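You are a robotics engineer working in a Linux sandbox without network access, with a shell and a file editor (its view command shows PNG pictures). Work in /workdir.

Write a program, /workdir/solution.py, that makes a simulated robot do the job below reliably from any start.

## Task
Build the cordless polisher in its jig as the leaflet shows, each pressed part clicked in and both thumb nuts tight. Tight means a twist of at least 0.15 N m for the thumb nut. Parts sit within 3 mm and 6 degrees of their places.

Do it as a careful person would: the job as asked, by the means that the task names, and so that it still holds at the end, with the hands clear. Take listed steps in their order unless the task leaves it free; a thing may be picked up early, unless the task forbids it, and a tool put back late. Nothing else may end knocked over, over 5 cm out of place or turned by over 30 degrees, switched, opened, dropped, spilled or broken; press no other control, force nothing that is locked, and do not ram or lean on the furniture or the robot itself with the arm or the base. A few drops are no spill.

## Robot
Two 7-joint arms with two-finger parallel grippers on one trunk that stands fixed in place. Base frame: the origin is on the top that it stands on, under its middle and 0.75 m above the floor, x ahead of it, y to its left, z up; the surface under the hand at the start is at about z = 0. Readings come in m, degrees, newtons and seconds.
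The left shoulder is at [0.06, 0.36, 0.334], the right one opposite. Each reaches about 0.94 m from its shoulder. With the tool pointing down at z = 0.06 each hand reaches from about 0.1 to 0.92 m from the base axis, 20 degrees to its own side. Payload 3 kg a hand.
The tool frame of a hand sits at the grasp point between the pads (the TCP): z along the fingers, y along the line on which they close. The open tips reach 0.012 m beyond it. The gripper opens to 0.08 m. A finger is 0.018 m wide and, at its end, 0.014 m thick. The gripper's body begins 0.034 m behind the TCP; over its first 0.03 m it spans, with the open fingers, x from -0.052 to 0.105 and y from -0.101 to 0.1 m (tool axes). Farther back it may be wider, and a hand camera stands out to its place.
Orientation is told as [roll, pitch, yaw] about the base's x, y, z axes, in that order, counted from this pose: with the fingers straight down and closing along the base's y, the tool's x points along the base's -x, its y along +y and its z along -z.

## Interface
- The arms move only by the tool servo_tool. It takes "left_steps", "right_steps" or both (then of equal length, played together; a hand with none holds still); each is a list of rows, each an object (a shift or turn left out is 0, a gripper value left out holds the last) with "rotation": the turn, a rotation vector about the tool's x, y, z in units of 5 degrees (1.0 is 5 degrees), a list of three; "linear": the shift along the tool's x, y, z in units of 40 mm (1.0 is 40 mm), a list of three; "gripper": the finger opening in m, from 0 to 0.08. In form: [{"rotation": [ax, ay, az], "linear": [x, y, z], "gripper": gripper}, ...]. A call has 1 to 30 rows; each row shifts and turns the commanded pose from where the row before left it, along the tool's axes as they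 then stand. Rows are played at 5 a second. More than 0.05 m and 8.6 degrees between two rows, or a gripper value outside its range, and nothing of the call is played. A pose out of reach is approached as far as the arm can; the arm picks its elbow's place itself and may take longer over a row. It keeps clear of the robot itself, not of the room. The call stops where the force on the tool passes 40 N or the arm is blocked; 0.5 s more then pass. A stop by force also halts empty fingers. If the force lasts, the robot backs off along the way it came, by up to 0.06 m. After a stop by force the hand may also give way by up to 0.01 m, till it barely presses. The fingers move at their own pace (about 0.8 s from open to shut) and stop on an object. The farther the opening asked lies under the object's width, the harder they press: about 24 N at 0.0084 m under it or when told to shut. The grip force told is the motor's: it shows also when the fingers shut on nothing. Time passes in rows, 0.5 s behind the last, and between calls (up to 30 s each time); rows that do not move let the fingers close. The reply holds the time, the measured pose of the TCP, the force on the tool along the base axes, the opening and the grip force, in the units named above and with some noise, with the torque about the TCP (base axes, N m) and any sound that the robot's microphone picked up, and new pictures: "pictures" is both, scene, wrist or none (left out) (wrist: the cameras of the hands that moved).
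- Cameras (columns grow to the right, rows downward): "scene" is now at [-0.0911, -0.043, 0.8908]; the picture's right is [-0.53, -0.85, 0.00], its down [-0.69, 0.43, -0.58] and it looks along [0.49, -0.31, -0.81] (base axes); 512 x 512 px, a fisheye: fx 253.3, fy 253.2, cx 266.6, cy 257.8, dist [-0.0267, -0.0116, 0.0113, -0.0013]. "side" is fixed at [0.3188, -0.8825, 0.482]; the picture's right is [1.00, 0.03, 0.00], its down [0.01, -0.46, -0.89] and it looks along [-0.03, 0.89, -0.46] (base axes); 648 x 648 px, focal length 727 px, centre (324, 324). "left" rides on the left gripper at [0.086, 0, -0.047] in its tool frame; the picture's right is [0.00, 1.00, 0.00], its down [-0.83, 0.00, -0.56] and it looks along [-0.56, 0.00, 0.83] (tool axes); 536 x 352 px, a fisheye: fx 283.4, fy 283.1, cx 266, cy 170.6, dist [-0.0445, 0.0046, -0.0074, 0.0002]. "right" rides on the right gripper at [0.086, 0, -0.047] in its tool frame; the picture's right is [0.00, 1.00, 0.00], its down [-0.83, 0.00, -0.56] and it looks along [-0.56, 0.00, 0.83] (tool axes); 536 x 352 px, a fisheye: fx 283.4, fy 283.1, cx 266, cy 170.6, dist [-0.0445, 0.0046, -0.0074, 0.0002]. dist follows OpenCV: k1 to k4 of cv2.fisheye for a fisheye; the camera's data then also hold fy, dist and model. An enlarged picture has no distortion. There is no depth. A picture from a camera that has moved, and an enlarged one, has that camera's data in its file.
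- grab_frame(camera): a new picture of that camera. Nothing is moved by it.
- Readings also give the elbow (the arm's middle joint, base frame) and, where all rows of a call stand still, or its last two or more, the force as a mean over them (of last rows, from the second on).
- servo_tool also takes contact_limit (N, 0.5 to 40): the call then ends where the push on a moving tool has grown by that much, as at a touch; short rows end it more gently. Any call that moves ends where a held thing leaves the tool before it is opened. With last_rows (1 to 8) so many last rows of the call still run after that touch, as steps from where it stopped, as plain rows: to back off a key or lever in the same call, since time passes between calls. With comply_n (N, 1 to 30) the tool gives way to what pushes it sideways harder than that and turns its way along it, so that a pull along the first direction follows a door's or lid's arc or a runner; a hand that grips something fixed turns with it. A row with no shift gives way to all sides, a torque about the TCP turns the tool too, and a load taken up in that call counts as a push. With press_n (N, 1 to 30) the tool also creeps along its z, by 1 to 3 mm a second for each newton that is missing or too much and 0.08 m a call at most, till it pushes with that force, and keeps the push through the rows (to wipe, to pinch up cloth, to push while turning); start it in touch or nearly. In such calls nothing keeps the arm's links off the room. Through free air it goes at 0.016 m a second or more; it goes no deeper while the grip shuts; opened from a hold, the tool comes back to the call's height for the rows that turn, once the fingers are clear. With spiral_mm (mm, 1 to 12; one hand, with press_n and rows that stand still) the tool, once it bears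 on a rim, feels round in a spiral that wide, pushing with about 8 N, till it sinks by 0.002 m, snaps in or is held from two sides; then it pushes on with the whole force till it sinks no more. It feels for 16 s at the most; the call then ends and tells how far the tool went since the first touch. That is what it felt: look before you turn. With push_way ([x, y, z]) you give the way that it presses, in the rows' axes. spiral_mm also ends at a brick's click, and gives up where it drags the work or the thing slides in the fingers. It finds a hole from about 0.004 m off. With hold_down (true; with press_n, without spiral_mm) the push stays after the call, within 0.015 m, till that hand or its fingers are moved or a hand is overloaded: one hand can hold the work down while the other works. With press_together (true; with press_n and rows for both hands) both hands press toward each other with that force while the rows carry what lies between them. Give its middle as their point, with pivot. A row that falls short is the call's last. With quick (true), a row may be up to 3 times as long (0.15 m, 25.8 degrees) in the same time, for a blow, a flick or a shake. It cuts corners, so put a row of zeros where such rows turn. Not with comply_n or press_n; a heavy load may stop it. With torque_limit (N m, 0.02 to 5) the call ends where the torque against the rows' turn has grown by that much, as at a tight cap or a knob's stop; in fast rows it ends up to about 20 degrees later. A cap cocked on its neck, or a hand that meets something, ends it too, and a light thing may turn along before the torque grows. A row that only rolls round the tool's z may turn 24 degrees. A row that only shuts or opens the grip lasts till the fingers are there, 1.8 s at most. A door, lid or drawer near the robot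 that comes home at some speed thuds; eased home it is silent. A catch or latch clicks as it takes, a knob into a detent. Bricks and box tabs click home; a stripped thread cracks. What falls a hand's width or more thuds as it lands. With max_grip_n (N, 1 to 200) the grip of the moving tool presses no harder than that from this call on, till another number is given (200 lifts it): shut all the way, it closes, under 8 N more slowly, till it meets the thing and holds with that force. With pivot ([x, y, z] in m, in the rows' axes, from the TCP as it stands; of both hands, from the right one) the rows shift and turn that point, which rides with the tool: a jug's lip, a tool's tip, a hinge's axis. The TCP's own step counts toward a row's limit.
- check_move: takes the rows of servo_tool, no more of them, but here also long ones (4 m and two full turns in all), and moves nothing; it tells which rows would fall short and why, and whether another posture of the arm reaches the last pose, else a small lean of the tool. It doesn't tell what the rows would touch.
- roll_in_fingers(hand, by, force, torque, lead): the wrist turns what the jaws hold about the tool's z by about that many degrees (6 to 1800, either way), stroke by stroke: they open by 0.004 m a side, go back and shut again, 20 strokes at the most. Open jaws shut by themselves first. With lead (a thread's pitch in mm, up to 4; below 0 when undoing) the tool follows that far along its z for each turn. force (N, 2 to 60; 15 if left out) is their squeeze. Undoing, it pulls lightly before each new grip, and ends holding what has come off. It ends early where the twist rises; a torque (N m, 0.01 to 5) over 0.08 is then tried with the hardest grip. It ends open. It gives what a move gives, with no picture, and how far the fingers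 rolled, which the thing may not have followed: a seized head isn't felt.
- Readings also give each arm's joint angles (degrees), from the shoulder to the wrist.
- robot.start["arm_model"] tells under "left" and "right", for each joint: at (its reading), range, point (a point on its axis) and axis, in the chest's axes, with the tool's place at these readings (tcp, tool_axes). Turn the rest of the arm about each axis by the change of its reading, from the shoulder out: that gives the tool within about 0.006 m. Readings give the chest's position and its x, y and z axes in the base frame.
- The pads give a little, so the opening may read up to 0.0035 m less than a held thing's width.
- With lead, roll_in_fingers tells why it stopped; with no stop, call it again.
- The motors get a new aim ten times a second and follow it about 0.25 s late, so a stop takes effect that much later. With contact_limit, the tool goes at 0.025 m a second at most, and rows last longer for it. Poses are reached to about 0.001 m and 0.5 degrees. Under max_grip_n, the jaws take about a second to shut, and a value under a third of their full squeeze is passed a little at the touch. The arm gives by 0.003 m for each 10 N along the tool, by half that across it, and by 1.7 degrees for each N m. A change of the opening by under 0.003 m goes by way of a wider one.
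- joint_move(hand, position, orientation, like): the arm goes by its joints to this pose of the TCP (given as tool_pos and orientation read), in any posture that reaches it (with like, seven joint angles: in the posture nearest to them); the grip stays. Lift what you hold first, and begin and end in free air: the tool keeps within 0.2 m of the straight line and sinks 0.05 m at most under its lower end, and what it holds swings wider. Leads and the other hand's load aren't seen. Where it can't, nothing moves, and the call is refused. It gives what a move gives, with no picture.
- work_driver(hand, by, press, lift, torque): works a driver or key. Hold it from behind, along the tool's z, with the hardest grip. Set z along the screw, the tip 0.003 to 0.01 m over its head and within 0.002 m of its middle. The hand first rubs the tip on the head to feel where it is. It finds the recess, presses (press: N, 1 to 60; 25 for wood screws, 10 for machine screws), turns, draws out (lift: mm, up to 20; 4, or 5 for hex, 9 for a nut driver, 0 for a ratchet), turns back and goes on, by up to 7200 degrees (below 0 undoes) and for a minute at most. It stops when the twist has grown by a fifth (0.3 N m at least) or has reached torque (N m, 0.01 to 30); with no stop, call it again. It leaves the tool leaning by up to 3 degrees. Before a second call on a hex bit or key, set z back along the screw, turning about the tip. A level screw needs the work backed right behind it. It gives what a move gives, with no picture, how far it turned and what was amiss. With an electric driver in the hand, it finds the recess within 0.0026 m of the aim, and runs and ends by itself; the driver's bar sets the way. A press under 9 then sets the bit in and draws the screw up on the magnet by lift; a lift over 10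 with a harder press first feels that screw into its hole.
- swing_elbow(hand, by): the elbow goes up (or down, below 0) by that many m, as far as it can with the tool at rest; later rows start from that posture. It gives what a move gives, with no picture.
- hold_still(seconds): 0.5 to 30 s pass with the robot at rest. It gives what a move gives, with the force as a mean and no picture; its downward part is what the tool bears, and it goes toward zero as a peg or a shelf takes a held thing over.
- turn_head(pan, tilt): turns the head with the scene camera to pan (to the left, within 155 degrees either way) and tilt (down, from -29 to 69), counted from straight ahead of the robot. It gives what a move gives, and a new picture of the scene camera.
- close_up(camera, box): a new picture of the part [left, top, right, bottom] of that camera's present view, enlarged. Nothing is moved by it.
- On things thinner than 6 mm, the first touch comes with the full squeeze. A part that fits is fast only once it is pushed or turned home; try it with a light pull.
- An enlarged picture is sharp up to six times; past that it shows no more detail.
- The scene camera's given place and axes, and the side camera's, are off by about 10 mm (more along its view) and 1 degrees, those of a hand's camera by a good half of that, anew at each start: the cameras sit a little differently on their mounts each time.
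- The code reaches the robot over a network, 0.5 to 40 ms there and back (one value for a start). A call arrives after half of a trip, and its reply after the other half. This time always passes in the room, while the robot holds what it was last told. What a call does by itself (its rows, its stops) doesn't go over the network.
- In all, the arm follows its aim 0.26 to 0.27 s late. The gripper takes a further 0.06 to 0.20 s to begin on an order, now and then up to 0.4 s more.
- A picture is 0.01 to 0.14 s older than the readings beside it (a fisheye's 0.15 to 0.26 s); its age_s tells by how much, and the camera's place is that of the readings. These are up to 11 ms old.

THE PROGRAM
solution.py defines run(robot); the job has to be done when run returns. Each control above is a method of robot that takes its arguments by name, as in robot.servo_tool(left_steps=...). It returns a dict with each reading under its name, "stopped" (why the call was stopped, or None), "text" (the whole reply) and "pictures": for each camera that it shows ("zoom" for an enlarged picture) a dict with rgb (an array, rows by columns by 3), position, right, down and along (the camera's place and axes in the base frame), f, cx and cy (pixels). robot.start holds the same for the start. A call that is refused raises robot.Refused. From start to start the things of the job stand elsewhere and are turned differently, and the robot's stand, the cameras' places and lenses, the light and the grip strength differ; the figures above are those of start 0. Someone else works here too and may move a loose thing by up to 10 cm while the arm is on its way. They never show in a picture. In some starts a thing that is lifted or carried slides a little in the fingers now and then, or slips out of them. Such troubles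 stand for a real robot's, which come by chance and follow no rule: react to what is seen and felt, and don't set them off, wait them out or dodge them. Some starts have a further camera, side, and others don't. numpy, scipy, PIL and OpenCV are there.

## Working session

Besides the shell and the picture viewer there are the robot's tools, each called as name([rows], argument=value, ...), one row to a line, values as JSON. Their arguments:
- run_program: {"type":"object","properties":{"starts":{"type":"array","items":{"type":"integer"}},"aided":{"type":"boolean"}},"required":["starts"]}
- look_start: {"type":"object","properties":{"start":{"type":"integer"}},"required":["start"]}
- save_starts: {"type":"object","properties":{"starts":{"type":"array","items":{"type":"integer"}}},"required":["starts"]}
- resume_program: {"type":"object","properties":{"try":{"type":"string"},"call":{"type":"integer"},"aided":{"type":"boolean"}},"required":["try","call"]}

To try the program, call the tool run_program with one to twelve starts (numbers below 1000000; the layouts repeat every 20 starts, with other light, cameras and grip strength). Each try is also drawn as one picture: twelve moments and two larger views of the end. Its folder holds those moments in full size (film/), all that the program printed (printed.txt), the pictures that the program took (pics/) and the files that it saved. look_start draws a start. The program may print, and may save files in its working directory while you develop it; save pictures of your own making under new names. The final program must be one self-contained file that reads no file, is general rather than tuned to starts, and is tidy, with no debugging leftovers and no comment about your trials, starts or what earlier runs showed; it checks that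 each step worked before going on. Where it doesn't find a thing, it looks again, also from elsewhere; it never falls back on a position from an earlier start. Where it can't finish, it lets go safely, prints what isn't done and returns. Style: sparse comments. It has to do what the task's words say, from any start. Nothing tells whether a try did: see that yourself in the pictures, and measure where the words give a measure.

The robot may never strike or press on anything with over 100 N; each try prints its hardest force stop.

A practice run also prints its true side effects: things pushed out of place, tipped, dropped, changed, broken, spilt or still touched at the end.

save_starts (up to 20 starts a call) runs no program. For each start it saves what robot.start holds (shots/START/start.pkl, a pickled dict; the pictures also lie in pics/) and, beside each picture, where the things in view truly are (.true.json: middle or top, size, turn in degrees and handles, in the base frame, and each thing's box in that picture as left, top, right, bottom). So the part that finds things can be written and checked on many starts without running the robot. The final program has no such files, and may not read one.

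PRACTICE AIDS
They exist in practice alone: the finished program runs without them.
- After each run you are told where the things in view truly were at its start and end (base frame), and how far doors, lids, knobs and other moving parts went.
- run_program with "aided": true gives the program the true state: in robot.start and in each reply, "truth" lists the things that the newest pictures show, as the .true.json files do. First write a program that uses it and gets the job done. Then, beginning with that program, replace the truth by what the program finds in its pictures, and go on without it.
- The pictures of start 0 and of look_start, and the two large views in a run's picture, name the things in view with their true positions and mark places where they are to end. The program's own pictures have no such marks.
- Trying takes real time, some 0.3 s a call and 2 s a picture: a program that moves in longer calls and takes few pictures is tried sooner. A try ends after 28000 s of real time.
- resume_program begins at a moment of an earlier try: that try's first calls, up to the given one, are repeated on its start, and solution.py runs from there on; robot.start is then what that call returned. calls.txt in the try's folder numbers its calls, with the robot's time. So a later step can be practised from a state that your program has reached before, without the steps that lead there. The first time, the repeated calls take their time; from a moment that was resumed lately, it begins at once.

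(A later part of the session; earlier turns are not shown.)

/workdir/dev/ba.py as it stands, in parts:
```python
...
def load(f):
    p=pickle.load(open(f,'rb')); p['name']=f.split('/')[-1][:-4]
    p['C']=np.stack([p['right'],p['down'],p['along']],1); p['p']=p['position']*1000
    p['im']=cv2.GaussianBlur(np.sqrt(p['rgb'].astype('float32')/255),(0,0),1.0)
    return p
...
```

```bash
cd /workdir; cat dev/tv.py dev/ed.py dev/exp.py dev/mont.py dev/stats.py; echo ------; cat /tmp/drop.py; echo -----; cat /tmp/d1.py; nproc; free -g
```

```text
import sys,glob,pickle,time; sys.path.insert(0,'/workdir/dev')
from p1_vision import *
from mont import mont
np.set_printoptions(suppress=True,precision=2,linewidth=200)
def ld(f,mount=np.zeros(6),white=None):
    p=pickle.load(open(f,'rb')); t=p.get('tcp'); 
    if t is not None and abs(t).max()<5: t=t*1000
    v=View(p,t,mount,white); v.name=f.split('/')[-1][:-4]; return v
def desc(T): return f"{T[:3,3]} {heading(T):.2f}"
def draw(v,shape,T,im=None,crop=False):
    im=v.lens['rgb'][...,::-1].copy() if im is None else im
    m=Match(v,shape,T,.5); s=m.support(T); uv=v.project(apply(T,m.points)); k=1
    if crop and len(uv):
        c=(uv.min(0)+uv.max(0))/2; h=np.ptp(uv,axis=0).max()/2+12; k=268/h
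        im=cv2.warpAffine(im,np.array([[k,0,268-k*c[0]],[0,k,268-k*c[1]]]),(536,536),flags=cv2.INTER_CUBIC); uv=(uv-c)*k+268
    for u,w in zip(uv,s): cv2.circle(im,(int(u[0]*16),int(u[1]*16)),24 if crop else 16,(0,255,0) if w>.5 else (255,0,255),-1,cv2.LINE_AA,4)
    return im
TRUE=dict(bearing=(307,155),spindle=(232,155),bush=(227,215),motor=(227,280),ring=(227,355),speed=(307,215),switch=(307,270),battery=(302,355),wheel=(209,60),button=(209,-120),nut=(227,-210),nut2=(227,-265),plate=(230,-345),pad=(230,-430),lid=(316,-327))
def recs(run):
    out=[]
    with open(f'/workdir/runs/{run}/views.pkl','rb') as f:
        while True:
            try: out.append(pickle.load(f))
            except EOFError: break
    return out
def mk(r,mount=None,white=None):
    v=View(dict(r['lens'],rgb=cv2.imdecode(r['jpg'],1)),r['tcp'],r['mount'] if mount is None else mount,r['white'] if white is None else white); v.r=r; v.name=f"{r['call']} {r['tag'][0]}"; return v
def bgr(v): return v.lens['rgb'][...,::-1].copy()
def dataset(kinds=None):
    """kind -> [(view, true pose)] of loose parts"""
    C=pickle.load(open('/workdir/dev/cal3.pkl','rb')); C4=pickle.load(open('/workdir/dev/cal4.pkl','rb')); D={k:[] for k in SHAPES}
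    for f in sorted(glob.glob('/workdir/runs/006_start0/[RL]_*_[ab].pkl')):
        h,n,ab=f.split('/')[-1][:-4].split('_'); k='lid' if n[:3]=='top' else n
        D[k].append((ld(f,C[h][0],C[h][2]),flat(np.r_[TRUE[k],6],90)))
    for s in (1,2,3,4):
        nuts=0
        for r in recs(f'021_start{s}'):
            if r['tag'][0]=='inspect' and (s,r['hand'])!=(4,'right'):
                k=r['tag'][1]; key=k
                if k=='nut': key='nut2' if nuts else 'nut'; nuts+=1
                D[k].append((mk(r,C4[s,r['hand']][0]),flat(np.r_[TRUE[key],6],90)))
    return D
class Ed:
    def __init__(s,f): s.p='/workdir/dev/'+f; s.s=open(s.p).read()
    def r(s,a,b,n=1):
        assert s.s.count(a)>=1,('missing',a[:80]); assert n==0 or s.s.count(a)==n,('count',s.s.count(a),a[:80])
        s.s=s.s.replace(a,b); return s
    def between(s,a,b,new):
        i=s.s.index(a); j=s.s.index(b,i+1); s.s=s.s[:i]+new+s.s[j:]; return s
    def w(s): open(s.p,'w').write(s.s)
"""exp.py file : dev build with run() replaced by the file's"""
import sys,subprocess
subprocess.run([sys.executable,'/workdir/dev/build.py','dev']+sys.argv[2:])
s=open('/workdir/solution.py').read()+open(sys.argv[1]).read()
compile(s,'x','exec'); open('/workdir/solution.py','w').write(s)
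import sys,cv2,numpy as np
def mont(files,out,cols=4,size=400,labels=None):
    ims=[]
    for i,f in enumerate(files):
        im=cv2.imread(f) if isinstance(f,str) else f
        s=size/max(im.shape[:2]); im=cv2.resize(im,None,fx=s,fy=s,interpolation=cv2.INTER_AREA)
        c=np.zeros((size,size,3),'uint8'); c[:im.shape[0],:im.shape[1]]=im[:size,:size]
        t=labels[i] if labels else (f.split('/')[-1][:-4] if isinstance(f,str) else '')
        cv2.putText(c,t,(4,14),0,.45,(0,255,255),1,cv2.LINE_AA); ims.append(c)
    while len(ims)%cols: ims.append(np.zeros_like(ims[0]))
    cv2.imwrite(out,np.vstack([np.hstack(ims[i:i+cols]) for i in range(0,len(ims),cols)]))
if __name__=='__main__':
    mont(sys.argv[4:],sys.argv[1],int(sys.argv[2]),int(sys.argv[3]))
"""stats.py NNN ... : per-part statistics from the logs"""
import sys,glob,re,numpy as np,collections
np.set_printoptions(suppress=True,precision=2,linewidth=200)
D=collections.defaultdict(lambda:collections.defaultdict(list)); num=r'-?\d+\.?\d*'
vec=lambda s:[float(x) for x in re.findall(num,s)]
for n in sys.argv[1:]:
  for f in glob.glob(f'/workdir/runs/{n}_start*/log.txt'):
    part=None
    for l in open(f):
        m=re.match(r'\s*\d+ == (.*) call',l)
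        if m: part=m[1]; continue
        w=l.split()
        if len(w)<3: continue
        t=re.search(r'TRUE-off \[(.*?)\]',l); t=vec(t[1]) if t else [np.nan]*3
        if w[1]=='inspect' and '(' in l: D[part]['inspect'].append([vec(l.split('inspect')[1])[0]]+t)
        if w[1]=='hold' and w[2]!='alt': D[part]['hold'].append(vec(l.split('hold')[1])[:4]+t)
        if w[1]=='placed': D[part]['placed'].append(vec(l.split('placed')[1])[:3])
        if w[1]=='pin': D[part]['pin'].append(vec(l.split('pin')[1])[:3])
        if w[1]=='entry': D[part]['entry'].append([float(w[2])>-1.5])
        if w[1]=='SPIRAL': D[part]['spiral'].append(vec(l.split('SPIRAL')[1])[:2])
for p,d in D.items():
    if not p: continue
    s=p[:12].ljust(13)
    for k,v in d.items():
        v=np.array(v,float)
        if k=='entry': s+=f' miss {int(v.sum())}/{len(v)}'
        elif k=='spiral': s+=f' spiral {v.mean(0)}'
        else: s+=f' | {k} {v[:,0].min():.2f}/{v[:,0].mean():.2f} {np.nanmean(v[:,1:],0)}±{np.nanstd(v[:,1:],0).max():.1f}'
    print(s)
------

TRUE=dict(bearing=[(307,155)],spindle=[(232,155)],bush=[(227,215)],motor=[(227,280)],ring=[(227,355)],speed=[(307,215)],switch=[(307,270)],battery=[(302,355)],wheel=[(209,60)],button=[(209,-120)],nut=[(227,-210),(227,-265)],plate=[(230,-345)],pad=[(230,-430)],lid=[(316,-327)])
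def things():
    th = DEV.things
    while isinstance(th, dict): th = th.get('things') or next(iter(th.values()), None)
    return th or []
def quick_begin(job):
    for arm in job.arms: arm.rise(420)
    job.arms[1].park()
    guess = job.first_glance()
    for arm in job.arms:
        job.use(arm); job.measure_housing(guess if job.housing is None else job.housing)
    for k, ps in TRUE.items():
        job.sightings[k] = [(0.95, flat([*p, job.mat], 90)) for p in ps]
    job.homes = {kind: job.wanted(kind) for kind in SHAPES}
_play, _carry = Arm.play, Job.carry
INJ = dict(on=False, armed=False)
def play(self, rows, **o):
    if INJ['on'] and len(rows) > 6 and any(abs(np.array(r.get('linear', [0, 0, 0]))[:2]).max() > 0.2 for r in rows):
        INJ['on'] = INJ['armed'] = False
        k = int(INJ['rng'].integers(0, len(rows) - 1))
        rows = rows[:k] + [dict(rows[k], gripper=min(self.gap + 12, 80) / 1000)] + rows[k + 1:k + 3]
        _play(self, rows); self.link.events.add('left the tool')
        log('   DROP row', k, self.tool[:3, 3])
        raise Trouble('injected: the held thing left the tool')
    return _play(self, rows, **o)
def carry(self, step, goal):
    INJ['on'] = INJ['armed']
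    try: _carry(self, step, goal)
    finally: INJ['on'] = False
Arm.play, Job.carry = play, carry
def true_of(job, step, near_to):
    th = [t for t in things() if t['name'] in step.name]
    return min(th, key=lambda t: np.linalg.norm(np.array(t['centre'][:2]) * 1000 - near_to[:2])) if th else None
-----
import sys; sys.path.insert(0,'/workdir/dev')
from tv import *
import itertools
G=[]
for s in range(1,13):
    R=[r for r in recs(f'032_start{s}') if r['tag'] and r['tag'][0]=='data']
    for k,g in itertools.groupby(R,key=lambda r:(r['tag'][1],tuple(r['tag'][2]))):
        g=list(g)
        for r in g: r['truth']=r['truth']
        G.append(dict(run=s,kind=k[0],c=np.array(k[1]),t=g[0]['tag'][3],recs=g))
G.sort(key=lambda g:(g['kind'],g['run']))
pickle.dump(G,open('/workdir/dev/drops.pkl','wb'))
print(len(G)); print([(i,g['kind'],g['t']['tilt'],len(g['recs'])) for i,g in enumerate(G)])
def crop(v,c,rad,size=220):
    uv=v.project(c); h=rad*v.scale(c); k=size/2/h
    return cv2.warpAffine(bgr(v),np.array([[k,0,size/2-k*uv[0]],[0,k,size/2-k*uv[1]]]),(size,size),flags=cv2.INTER_CUBIC)
def sheet(ids,name):
    T=[]
    for i in ids:
        g=G[i]
        for r in (g['recs']*2)[:2]:
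            im=crop(mk(r),g['c'],dict(plate=42,pad=45,battery=50,spindle=45,motor=42,switch=36,speed=38,lid=100).get(g['kind'],24))
            cv2.putText(im,f"{i} {g['kind']} {g['t']['tilt']}",(3,14),0,.5,(0,255,0),1); T.append(im)
    while len(T)%8: T.append(T[0]*0)
    cv2.imwrite(name,np.vstack([np.hstack(T[i:i+8]) for i in range(0,len(T),8)]))
small=[i for i,g in enumerate(G) if g['kind'] in('bush','button','nut','wheel','ring')]
sheet(small[:28],'/tmp/s1.png'); rest=small[28:]+[i for i in range(len(G)) if i not in small]
sheet(rest[:24],'/tmp/s2.png'); sheet(rest[24:],'/tmp/s3.png')
2
               total        used        free      shared  buff/cache   available
Mem:               3           0           3           0           0           3
Swap:              0           0           0
```

View /tmp/s2.png

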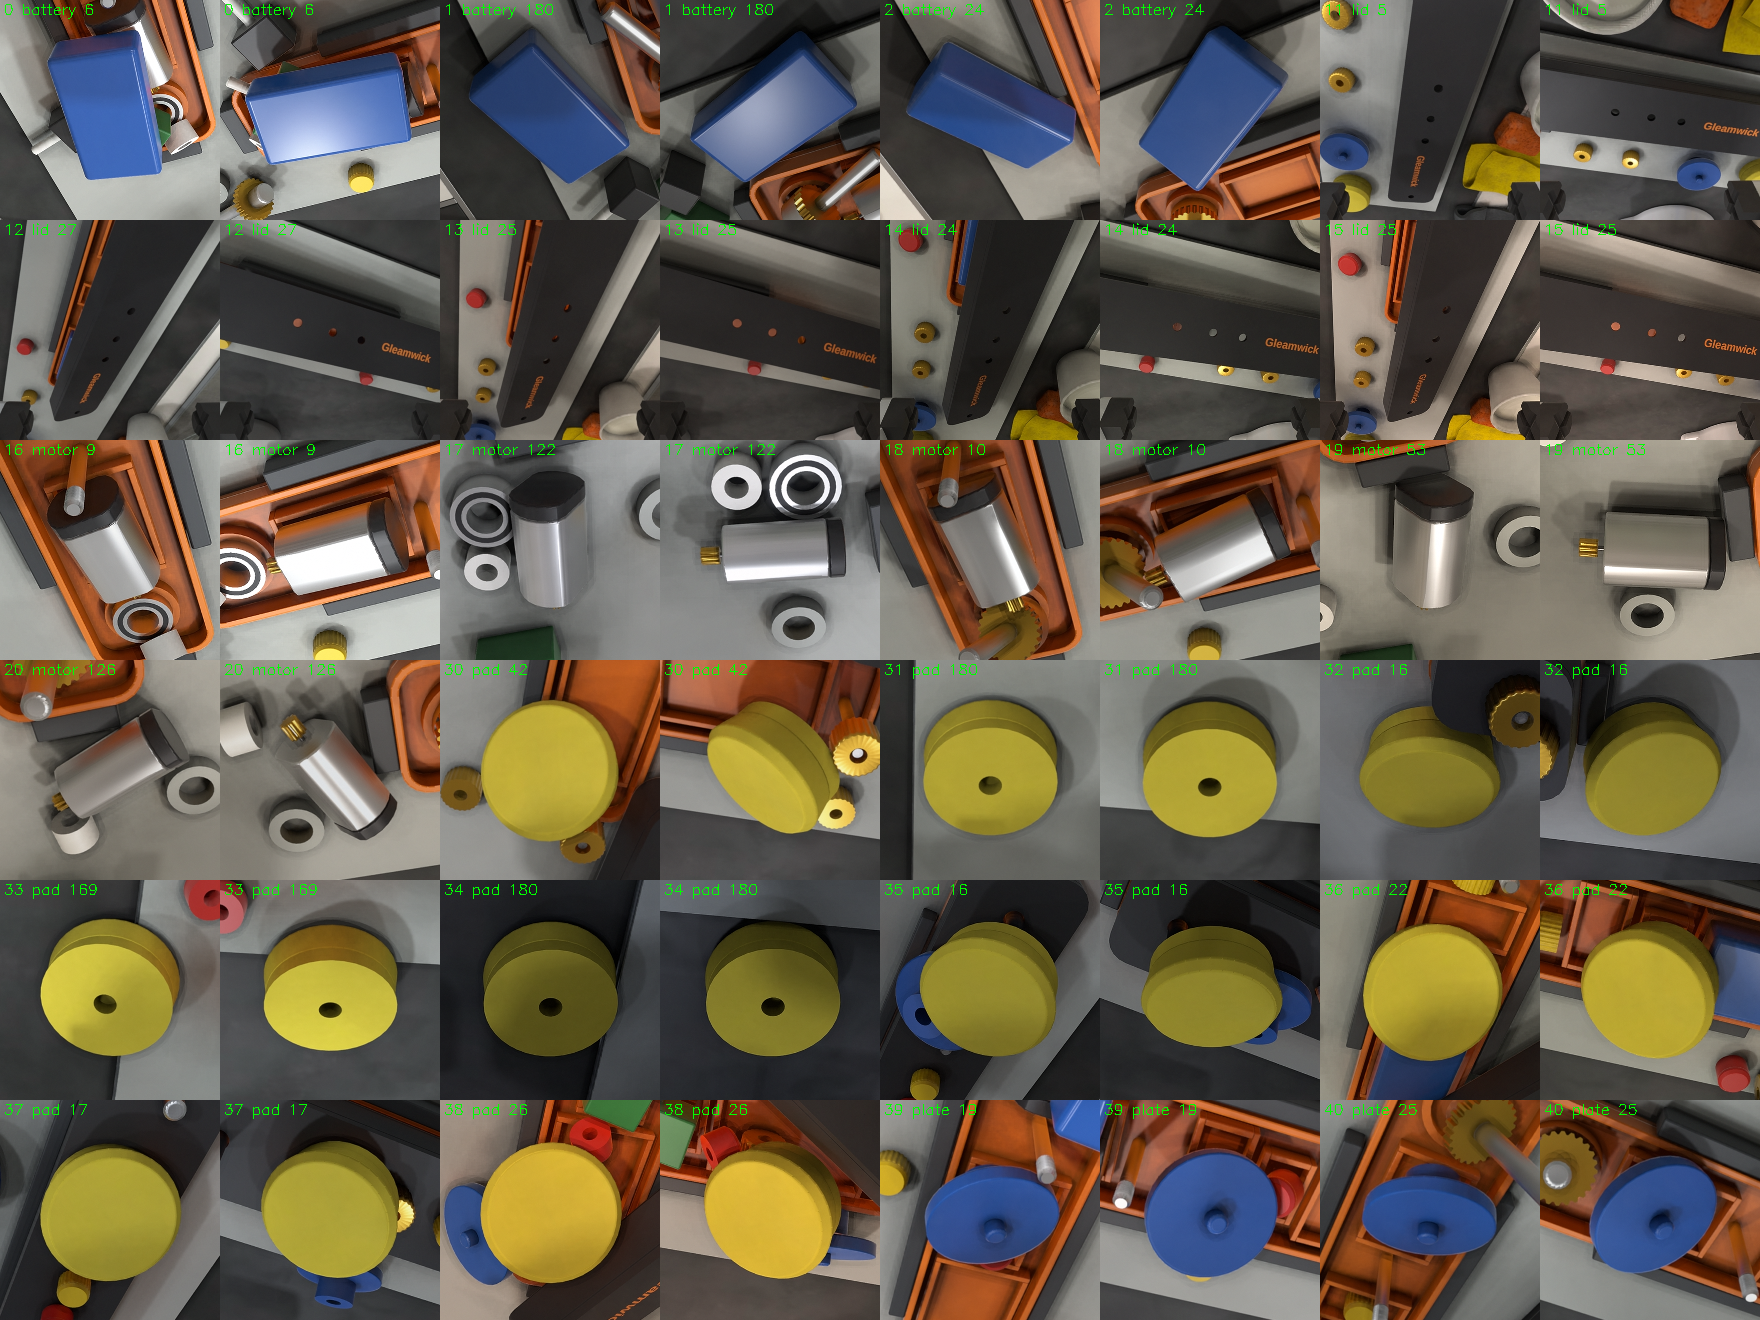

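View /tmp/s3.png

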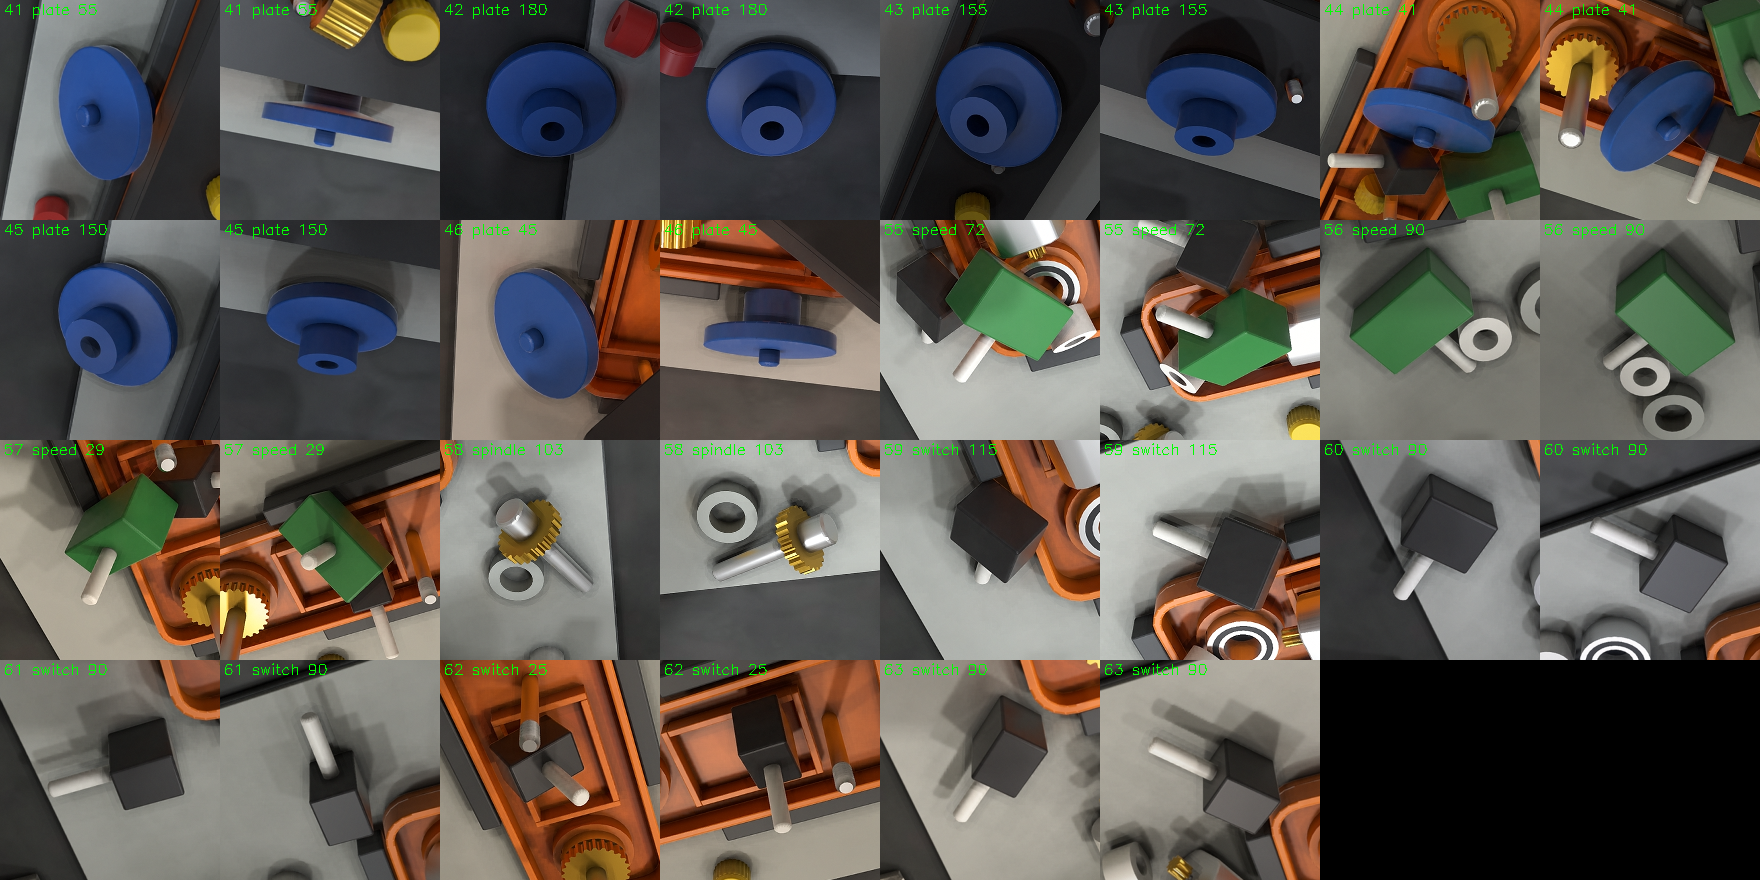

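```bash
cd /workdir; python - <<'E'
import pickle,numpy as np
G=pickle.load(open('dev/drops.pkl','rb'))
for i,g in enumerate(G): print(i,g['run'],g['kind'],g['c'].round().astype(int).tolist(),'tilt',g['t']['tilt'],'yaw',g['t']['yaw'],len(g['recs']),end=' | ' if i%2==0 else '\n')
print(G[0]['t']); print(G[0]['recs'][0]['lens'], G[0]['recs'][0].keys())
E
diff /tmp/x.py /tmp/drop.py | head -70; grep -h -A3 "left the tool" runs/03[01]_start*/log.txt | head -60
```

```text
0 1 battery [289, 51, 48] tilt 6 yaw -98.0 4 | 1 4 battery [335, 77, 16] tilt 180 yaw -70.0 4
2 12 battery [335, 43, 22] tilt 24 yaw -55.0 4 | 3 1 bush [268, 96, 23] tilt 45 yaw -123.0 4
4 2 bush [273, 164, 14] tilt 90 yaw 67.0 4 | 5 4 bush [270, 151, 12] tilt 180 yaw -75.0 4
6 12 bush [275, 171, 14] tilt 90 yaw 108.0 4 | 7 5 button [214, -94, 12] tilt 180 yaw -123.0 4
8 6 button [204, -87, 14] tilt 90 yaw 71.0 4 | 9 10 button [194, -134, 14] tilt 86 yaw -146.0 4
10 12 button [265, -77, 24] tilt 119 yaw 8.0 4 | 11 1 lid [309, -273, 25] tilt 5 yaw -90.0 4
12 2 lid [286, -42, 46] tilt 27 yaw -91.0 4 | 13 4 lid [284, -119, 41] tilt 25 yaw -92.0 4
14 9 lid [289, -176, 36] tilt 24 yaw -90.0 4 | 15 12 lid [289, -154, 37] tilt 25 yaw -91.0 4
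16 1 motor [273, 38, 24] tilt 9 yaw -85.0 4 | 17 2 motor [279, 157, 20] tilt 122 yaw -99.0 4
18 4 motor [270, 39, 25] tilt 10 yaw -83.0 4 | 19 9 motor [269, 147, 20] tilt 53 yaw -105.0 4
20 12 motor [263, 134, 20] tilt 126 yaw -156.0 4 | 21 1 nut [213, -165, 12] tilt 180 yaw -100.0 4
22 2 nut [251, -48, 24] tilt 126 yaw 149.0 4 | 23 3 nut [211, -121, 15] tilt 90 yaw -167.0 4
24 5 nut [274, -10, 52] tilt 90 yaw -15.0 4 | 25 7 nut [258, -24, 52] tilt 90 yaw 93.0 4
26 8 nut [229, -168, 12] tilt 180 yaw -102.0 4 | 27 9 nut [202, -141, 15] tilt 90 yaw 17.0 4
28 10 nut [216, -92, 12] tilt 180 yaw -150.0 4 | 29 12 nut [266, -94, 19] tilt 90 yaw -90.0 4
30 1 pad [251, -124, 44] tilt 42 yaw -63.0 4 | 31 2 pad [223, -234, 17] tilt 180 yaw 27.0 4
32 3 pad [252, -199, 23] tilt 16 yaw -63.0 4 | 33 5 pad [181, -136, 16] tilt 169 yaw -131.0 4
34 6 pad [162, 1, 11] tilt 180 yaw 145.0 4 | 35 8 pad [269, 62, 77] tilt 16 yaw -37.0 4
36 9 pad [262, -56, 36] tilt 22 yaw -49.0 4 | 37 11 pad [268, 28, 61] tilt 17 yaw -38.0 4
38 12 pad [253, -100, 46] tilt 26 yaw -50.0 4 | 39 1 plate [263, -31, 30] tilt 19 yaw -6.0 4
40 2 plate [275, 43, 27] tilt 25 yaw -51.0 4 | 41 5 plate [224, -19, 25] tilt 55 yaw -66.0 4
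42 6 plate [178, -123, 14] tilt 180 yaw -122.0 4 | 43 8 plate [257, 31, 56] tilt 155 yaw 30.0 4
44 9 plate [268, 50, 30] tilt 41 yaw -28.0 4 | 45 11 plate [197, -6, 19] tilt 150 yaw -142.0 4
46 12 plate [228, -133, 23] tilt 45 yaw -70.0 4 | 47 1 ring [274, 167, 12] tilt 0 yaw -109.0 4
48 2 ring [249, 201, 12] tilt 0 yaw -116.0 4 | 49 3 ring [271, 167, 12] tilt 180 yaw 137.0 4
50 6 ring [273, 238, 12] tilt 180 yaw -100.0 4 | 51 7 ring [263, 142, 12] tilt 0 yaw -125.0 4
52 8 ring [266, 165, 12] tilt 180 yaw 140.0 4 | 53 9 ring [237, 118, 21] tilt 90 yaw 86.0 4
54 10 ring [242, 222, 18] tilt 29 yaw -92.0 4 | 55 1 speed [292, 78, 39] tilt 72 yaw 168.0 4
56 4 speed [275, 155, 15] tilt 90 yaw 160.0 4 | 57 9 speed [299, 28, 46] tilt 29 yaw -62.0 4
58 1 spindle [215, 140, 16] tilt 103 yaw -152.0 4 | 59 1 switch [314, 76, 18] tilt 115 yaw 0.0 4
60 2 switch [340, 110, 14] tilt 90 yaw -142.0 4 | 61 4 switch [326, 115, 18] tilt 90 yaw -90.0 4
62 9 switch [272, 23, 34] tilt 25 yaw -90.0 4 | 63 12 switch [320, 120, 18] tilt 90 yaw -48.0 4
64 3 wheel [219, 1, 14] tilt 86 yaw -8.0 4 | 65 7 wheel [177, 19, 8] tilt 86 yaw -89.0 4
66 9 wheel [267, -9, 18] tilt 86 yaw -178.0 4 | {'name': 'battery pack', 'centre': [0.289, 0.051, 0.048], 'size': [0.068, 0.038, 0.02], 'yaw': -98.0, 'tilt': 6, 'foot_top_z': [0.035, 0.06]}
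{'position': array([ 0.2554, -0.0456,  0.2016]), 'right': array([-0.9445,  0.3283,  0.0055]), 'down': array([0.2748, 0.7812, 0.5606]), 'along': array([ 0.1798,  0.531 , -0.828 ]), 'f': 863.3, 'cx': 278.3, 'cy': 259.3, 'age_s': 0.221} dict_keys(['call', 'tag', 'hand', 'lens', 'tcp', 'mount', 'white', 'gap', 'truth', 'jpg'])
35,77d34
< def run(robot):
<     job = Job(robot); quick_begin(job)
<     seed = int(abs(job.housing[0, 3]) * 1e5) % 100000
<     rng = INJ['rng'] = np.random.default_rng(seed)
<     late = robot.start['left_tool_pos'][0] * 1e4 % 2 < 1
<     log('late', late)
<     for i, step in enumerate(STEPS):
<         job.setbacks = 0
<         if DEV.t > 760: break
<         log('==', step.name, 'call', DEV.count)
<         try:
<             if late and i < 8:
<                 if step.kind in ('motor', 'battery', 'bush'): continue
<                 job.build(step); continue
<             for rep in range(3):
<                 INJ['armed'] = True
<                 try: job.build(step); break
<                 except Trouble as t:
<                     log('TROUBLE', t); job.recover(step)
<                     if 'injected' not in str(t): break
<                 place = job.lost; job.lost = None; job.setbacks = 1
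<                 job.link('grab_frame', camera=job.arm.hand)
<                 t = true_of(job, step, place)
<                 if t is None: job.link('grab_frame', camera='scene'); t = true_of(job, step, place)
<                 if t is None: log('LAND', step.kind, 'unseen'); break
<                 c = np.array(t['centre']) * 1000
<                 log('LAND', step.kind, c, 'from', c[:2] - place[:2], 'h %.0f' % (place[2] - job.mat), 'yaw', t.get('yaw'), 'tilt', t.get('tilt'), t.get('size'))
<                 if not (150 < c[0] < 370) or c[2] < 0: break
<                 if t.get('tilt', 0) > 3 or rep == 2:
<                     job.use(job.arms_for(c)[0]); arm = job.arm; n = 0
<                     for twist, lean in ((10, 0), (100, 0), (55, 0), (145, 0), (-40, -20), (40, -20), (0, -35)):
<                         tag('data', step.kind, c, t)
<                         if n < 4 and job.view_of(c, 55 + 50 * (step.kind == 'lid'), arm.side * (arm.bearing(c) + twist), lean): n += 1
<                     job.fixtures.append(flat(c)); break
<                 job.remember(step.kind, 1.0, flat(np.r_[c[:2], c[2] - step.height / 2], t['yaw'] + 180) @ flat([-5 * (step.kind == 'motor'), 0, 0]))
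<         except Trouble as t:
<             log('TROUBLE2', t)
<             try: job.recover(step)
<             except Trouble: pass
<         job.lost = None
<         if step not in job.done and step.kind != 'nut': job.sightings[step.kind] = []
<         if step.kind == 'nut' and step not in job.done: job.sightings['nut'] = [s for s in job.sightings['nut'] if s[0] < 1]
<     job.arm.rise(250)
 313    STOP servo_tool stopped in row 3 (right hand): the held thing left the tool; the commanded pose is now the measured one
 313 TROUBLE stopped in row 3 (right hand): the held thing left the tool; the commanded pose is now the measured one
 320    hunt 0.84 [308.54 214.66   5.98] 90.17 tilt 0.0 TRUE-off [0.46 0.34 0.52] yaw -90.0 tilt 0
 320    hunt 0.84 [308.54 214.66   5.98] 90.17 tilt 0.0 TRUE-off [0.46 0.34 0.52] yaw -90.0 tilt 0
 320    hunt 0.36 [312.43 217.39  -3.19] 91.33 tilt 4.1 TRUE-off [-4.83 -3.02  9.74] yaw -90.0 tilt 0
--
 466    STOP servo_tool stopped in row 2 (left hand): the held thing left the tool; the commanded pose is now the measured one
 466 TROUBLE stopped in row 2 (left hand): the held thing left the tool; the commanded pose is now the measured one
 473    hunt 0.98 [ 227.09 -265.24    5.74] 0.00 tilt 0.0 TRUE-off [-0.09  0.24  0.21] yaw -90.0 tilt 0
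 473    hunt 0.98 [ 227.09 -265.24    5.74] 0.00 tilt 0.0 TRUE-off [-0.09  0.24  0.21] yaw -90.0 tilt 0
 473    hunt 0.92 [ 226.17 -209.09    5.46] 0.00 tilt 0.0 TRUE-off [-0.17  0.09  0.49] yaw -80.0 tilt 0
--
 530    STOP servo_tool stopped in row 19 (left hand): the held thing left the tool; the commanded pose is now the measured one
 530 TROUBLE stopped in row 19 (left hand): the held thing left the tool; the commanded pose is now the measured one
 538    hunt 0.88 [ 257.08 -194.94    5.66] 0.00 tilt 0.0 TRUE-off [-0.08 -0.06  0.29] yaw -5.0 tilt 0
 538    hunt 0.67 [ 257.16 -200.44   -1.48] -0.02 tilt 3.9 TRUE-off [-0.57  5.38  7.45] yaw -5.0 tilt 0
 538    hunt 0.54 [ 256.28 -190.55   11.33] 0.00 tilt 0.0 TRUE-off [ 0.72 -4.45 -5.38] yaw -5.0 tilt 0
--
 231    STOP servo_tool stopped in row 10 (right hand): the held thing left the tool; the commanded pose is now the measured one
 231 TROUBLE stopped in row 10 (right hand): the held thing left the tool; the commanded pose is now the measured one
 237    hunt 0.6 [232.19 153.51   8.18] 0.64 tilt 19.1 TRUE-off [21.46 17.86  0.24] yaw -54.0 tilt 90
 237    hunt 0.54 [251.95 169.46   9.84] 2.37 tilt 27.8 TRUE-off [ 1.25  2.62 -1.06] yaw -54.0 tilt 90
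 237    hunt 0.51 [253.95 143.61  31.84] 0.73 tilt 7.2 TRUE-off [  0.37  26.68 -23.69] yaw -54.0 tilt 90
--
 169    STOP servo_tool stopped in row 18 (right hand): the held thing left the tool; the commanded pose is now the measured one
 169 TROUBLE stopped in row 18 (right hand): the held thing left the tool; the commanded pose is now the measured one
 178    hunt 0.95 [283.15 102.78  19.2 ] 0.00 tilt 0.0 TRUE-off [-0.15  0.22  0.25] yaw 3.0 tilt 0
 178    hunt 0.95 [283.15 102.78  19.2 ] 0.00 tilt 0.0 TRUE-off [-0.15  0.22  0.25] yaw 3.0 tilt 0
 178    hunt 0.95 [283.15 102.78  19.2 ] 0.00 tilt 0.0 TRUE-off [-0.15  0.22  0.25] yaw 3.0 tilt 0
--
 254    STOP servo_tool stopped in row 8 (right hand): the held thing left the tool; the commanded pose is now the measured one
 254 TROUBLE stopped in row 8 (right hand): the held thing left the tool; the commanded pose is now the measured one
 261    hunt 0.79 [240.19 236.35   5.6 ] 93.11 tilt 0.0 TRUE-off [ 0.08 -0.34  0.5 ] yaw -87.0 tilt 0
 261    hunt 0.78 [240.19 236.35   5.6 ] 93.11 tilt 0.0 TRUE-off [ 0.08 -0.34  0.5 ] yaw -87.0 tilt 0
 261    hunt 0.56 [244.98 235.23   9.1 ] 92.77 tilt 14.1 TRUE-off [-2.1   1.03 -2.73] yaw -87.0 tilt 0
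--
1137    STOP servo_tool stopped in row 4 (left hand): the held thing left the tool; the commanded pose is now the measured one
1144    hunt 0.96 [271.18  79.87  56.46] 0.00 tilt 0.0 TRUE-off [-0.18  0.13  0.04] yaw 9.0 tilt 0
1144    hunt 0.96 [271.18  79.87  56.46] 90.03 tilt 0.0 TRUE-off [-0.18  0.13  0.04] yaw 9.0 tilt 0
1144    hunt 0.95 [271.18  79.87  56.46] 90.03 tilt 0.0 TRUE-off [-0.18  0.13  0.04] yaw 9.0 tilt 0
--
1245    STOP servo_tool stopped in row 4 (left hand): the held thing left the tool; the commanded pose is now the measured one
1246 Traceback (most recent call last):
  File "solution.py", line 1418, in build
    proud = self.insert(step, seat)
```

```bash
cd /workdir; grep -h -E "==|carry" runs/030_start27/log.txt; grep -c . runs/030_start27/log.txt; grep -h -B2 "STOP.*left the" runs/02[4-9]_start*/log.txt runs/030_start*/log.txt | cut -c1-220
```

```text
 138 == ball bearing call 55
 155    carry [76, 76, 76, 76, 76, 76, 76, 76, 76, 76, 76, 76, 76, 76, 76, 76, 76, 76]
 178 == geared spindle call 76
 189    carry [75, 75, 78, 78, 81, 81]
 203 == spindle bush call 98
 213    carry [38, 41, 44, 44, 44, 44, 92, 97, 97]
 234 == motor call 123
 245    carry [47, 47, 47, 53, 56, 56, 56, 56, 104, 104, 104, 104, 101, 98]
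 270 == switch call 153
 280    carry [77, 83, 83, 83, 83, 77, 77, 77, 101, 104, 104, 104, 83, 89, 89, 89, 83, 55]
 299 == speed control call 177
 310    carry [77, 77, 77, 77, 77, 95, 104, 104, 104, 104, 89, 89, 89, 89]
 336    carry [79, 79, 79, 79, 79, 94, 103, 103, 103, 103, 88, 88, 88, 88]
 355 == battery pack call 223
 369    carry [79, 79, 79, 79, 79, 79, 79, 79, 79, 79, 79, 100, 103, 103, 103, 103, 103, 103, 88, 88, 88, 88, 88, 88, 88]
 389 == top shell call 250
 411    carry [76, 82, 82, 85, 85, 85, 85, 85, 85, 85, 85, 85, 91, 100, 100, 100]
 450 == first thumb nut call 297
 464    carry [40, 40, 70, 73, 76, 76, 76, 73, 73, 73, 73, 76, 82, 82, 82, 82, 82, 82, 84, 84]
 494    carry [38, 41, 68, 71, 74, 74, 74, 71, 71, 71, 71, 77, 80, 80, 80, 80, 80, 80, 82, 82]
 600 == second thumb nut call 366
 617    carry [36, 36, 36, 36, 36, 36, 36, 36, 36, 39, 48, 63, 66, 72, 75, 75, 78, 78, 78, 80, 80]
 716 == power button call 417
 729    carry [37, 64, 67, 67, 70, 70, 70, 76, 79, 81, 81]
 765 == speed wheel call 458
 801    carry [40, 61, 64, 67, 76, 76, 79, 79, 79, 79, 79, 80, 80]
 819 == balance ring call 498
 844    carry [37, 37, 37, 37, 37, 37, 37, 37, 43, 43, 43, 67, 94, 97, 97]
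 879 == backing plate call 543
 904    carry [45, 45, 45, 45, 45, 45, 45, 81, 93, 93, 93, 90, 87, 93, 93, 93, 93, 93, 93, 93, 105, 105, 105]
 935 == polishing pad call 592
 954    carry [50, 50, 50, 50, 50, 50, 50, 50, 50, 56, 62, 89, 101, 101, 101, 101, 95, 104, 104, 104, 101, 101, 101, 122, 128, 128, 128]
305
 788    plan -135.0 0 0 64.0 margin 3 tried 2 room 23.3
 788    carry [103, 103, 103, 91, 88, 88, 91, 91, 91, 91, 88, 88, 88, 88, 88, 76, 43, 43, 43, 43, 43, 47, 47]
 792    STOP servo_tool stopped in row 5 (left hand): the held thing left the tool; the commanded pose is now the measured one
--
 517    grip [ 0.18 -0.22  0.1 ] gap 17.6 33.2
 517    carry [37, 37, 37, 37, 37, 37, 37, 37, 37, 37, 46, 64, 64, 73, 76, 76, 79, 79, 79, 81, 81]
 523    STOP servo_tool stopped in row 17 (left hand): the held thing left the tool; the commanded pose is now the measured one
--
 432    grip [ 1.65 -1.35  0.2 ] gap 17.5 31.6
 432    carry [38, 41, 68, 71, 77, 77, 77, 71, 71, 71, 71, 77, 80, 80, 80, 80, 80, 80, 82, 82]
 434    STOP servo_tool stopped in row 2 (left hand): the held thing left the tool; the commanded pose is now the measured one
--
 166    grip [-0.22 -0.11 -0.3 ] gap 24.7 27.0
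 166    carry [79, 79, 79, 79, 79, 79, 79, 79, 79, 79, 76, 76, 76, 76, 76, 76, 76, 76]
 169    STOP servo_tool stopped in row 3 (right hand): the held thing left the tool; the commanded pose is now the measured one
--
 992    plan -195.0 0 0 30.0 tried 0 room 12.2
 992    carry [82, 82, 82, 79, 70, 70, 76, 79, 79, 79, 79, 76, 70, 67, 67, 67, 64, 43, 41, 41]
 994    STOP servo_tool stopped in row 4 (left hand): the held thing left the tool; the commanded pose is now the measured one
--
 977    grip [0.84 0.04 0.6 ] gap 31.1 36.0
 977    carry [38, 38, 38, 38, 38, 38, 38, 38, 44, 44, 44, 68, 95, 97, 97]
 979    STOP servo_tool stopped in row 2 (right hand): the held thing left the tool; the commanded pose is now the measured one
--
 310    grip [-0.33 -1.34  1.  ] gap 35.3 44.2
 310    carry [77, 77, 77, 77, 77, 95, 104, 104, 104, 104, 89, 89, 89, 89]
 313    STOP servo_tool stopped in row 3 (right hand): the held thing left the tool; the commanded pose is now the measured one
--
 464    grip [-0.35 -0.46  2.4 ] gap 17.9 44.0
 464    carry [40, 40, 70, 73, 76, 76, 76, 73, 73, 73, 73, 76, 82, 82, 82, 82, 82, 82, 84, 84]
 466    STOP servo_tool stopped in row 2 (left hand): the held thing left the tool; the commanded pose is now the measured one
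--
 524    grip [0.31 0.5  0.3 ] gap 17.9 41.1
 524    carry [37, 37, 37, 37, 37, 37, 37, 37, 37, 37, 46, 64, 64, 70, 76, 76, 79, 79, 79, 81, 81]
 530    STOP servo_tool stopped in row 19 (left hand): the held thing left the tool; the commanded pose is now the measured one
--
 227    grip [ 0.8   0.24 -0.4 ] gap 16.5 27.3
 227    carry [37, 40, 43, 46, 46, 46, 91, 96, 96]
 231    STOP servo_tool stopped in row 10 (right hand): the held thing left the tool; the commanded pose is now the measured one
--
 164    grip [1.13 0.67 0.  ] gap 24.6 26.6
 164    carry [76, 76, 76, 76, 76, 76, 76, 76, 76, 76, 76, 76, 76, 76, 76, 76, 76, 76]
 169    STOP servo_tool stopped in row 18 (right hand): the held thing left the tool; the commanded pose is now the measured one
--
 251    grip [ 0.04  0.87 -1.53] gap 27.1 37.8
 251    carry [45, 45, 45, 45, 57, 57, 57, 54, 102, 102, 102, 102, 99, 96]
 254    STOP servo_tool stopped in row 8 (right hand): the held thing left the tool; the commanded pose is now the measured one
--
1134    plan -135.0 0 0 64.0 tried 1 room 23.0
1134    carry [100, 100, 100, 88, 88, 88, 88, 88, 88, 88, 88, 88, 88, 88, 88, 76, 46, 43, 43, 43, 43, 47, 47]
1137    STOP servo_tool stopped in row 4 (left hand): the held thing left the tool; the commanded pose is now the measured one
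--
1242    plan -135.0 0 0 64.0 tried 1 room 23.0
1242    carry [99, 99, 99, 87, 87, 87, 87, 87, 87, 87, 87, 87, 87, 87, 87, 72, 45, 42, 42, 42, 42, 46, 46]
1245    STOP servo_tool stopped in row 4 (left hand): the held thing left the tool; the commanded pose is now the measured one
```

```bash
cd /workdir; python dev/mont.py /tmp/m.png 2 640 start0/pics/000_scene.png start0/pics/000_side.png; python - <<'E'
import json,glob
seen={}
for f in glob.glob('/workdir/shots/0/**/*.true.json',recursive=True):
    d=json.load(open(f)); d=d.get('things',d) if isinstance(d,dict) else d
    for t in d: seen[t['name'],tuple(t.get('centre',t.get('top',[]))[:2])]=t
for k,t in seen.items(): print({a:b for a,b in t.items() if a not in('box','handles')})
E
```

```text
{'name': 'ball bearing', 'centre': [0.307, 0.155, 0.012], 'size': [0.026, 0.026, 0.011], 'yaw': -90.0, 'tilt': 0, 'foot_top_z': [0.006, 0.017]}
{'name': 'spindle bush', 'centre': [0.227, 0.215, 0.012], 'size': [0.018, 0.018, 0.012], 'yaw': -90.0, 'tilt': 0, 'foot_top_z': [0.006, 0.018]}
{'name': 'motor', 'centre': [0.227, 0.285, 0.017], 'size': [0.054, 0.028, 0.022], 'yaw': -90.0, 'tilt': 0, 'foot_top_z': [0.006, 0.028]}
{'name': 'battery pack', 'centre': [0.302, 0.355, 0.016], 'size': [0.068, 0.038, 0.02], 'yaw': -90.0, 'tilt': 0, 'foot_top_z': [0.006, 0.026]}
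{'name': 'top shell', 'centre': [0.316, -0.327, 0.018], 'size': [0.274, 0.056, 0.024], 'yaw': -90.0, 'tilt': 0, 'foot_top_z': [0.006, 0.03]}
{'name': 'balance ring', 'centre': [0.227, 0.355, 0.012], 'size': [0.032, 0.032, 0.012], 'yaw': -90.0, 'tilt': 0, 'foot_top_z': [0.006, 0.018]}
{'name': 'geared spindle', 'centre': [0.232, 0.155, 0.035], 'size': [0.027, 0.027, 0.058], 'yaw': -90.0, 'tilt': 0, 'foot_top_z': [0.006, 0.064]}
{'name': 'speed control', 'centre': [0.307, 0.215, 0.028], 'size': [0.018, 0.036, 0.043], 'yaw': -90.0, 'tilt': 0, 'foot_top_z': [0.006, 0.049]}
{'name': 'switch', 'centre': [0.307, 0.27, 0.028], 'size': [0.016, 0.024, 0.043], 'yaw': -90.0, 'tilt': 0, 'foot_top_z': [0.006, 0.049]}
{'name': 'thumb nut', 'centre': [0.227, -0.21, 0.012], 'size': [0.02, 0.02, 0.012], 'yaw': -90.0, 'tilt': 0, 'foot_top_z': [0.006, 0.018]}
{'name': 'thumb nut', 'centre': [0.227, -0.265, 0.012], 'size': [0.02, 0.02, 0.012], 'yaw': -90.0, 'tilt': 0, 'foot_top_z': [0.006, 0.018]}
{'name': 'speed wheel', 'centre': [0.209, 0.06, 0.012], 'size': [0.016, 0.016, 0.011], 'yaw': -90.0, 'tilt': 0, 'foot_top_z': [0.006, 0.017]}
{'name': 'power button', 'centre': [0.209, -0.12, 0.012], 'size': [0.017, 0.017, 0.012], 'yaw': -90.0, 'tilt': 0, 'foot_top_z': [0.006, 0.018]}
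{'name': 'backing plate', 'centre': [0.23, -0.345, 0.02], 'size': [0.05, 0.05, 0.027], 'yaw': -90.0, 'tilt': 0, 'foot_top_z': [0.006, 0.033]}
{'name': 'polishing pad', 'centre': [0.23, -0.43, 0.017], 'size': [0.056, 0.056, 0.022], 'yaw': -90.0, 'tilt': 0, 'foot_top_z': [0.006, 0.028]}
{'name': 'white helmet right vent slider', 'centre': [0.702, -0.182, 0.246], 'moves': 'slides', 'axis': [-0.52, -0.65, 0.55], 'now': -0.0, 'shut_open': [0.0, 0.009]}
```

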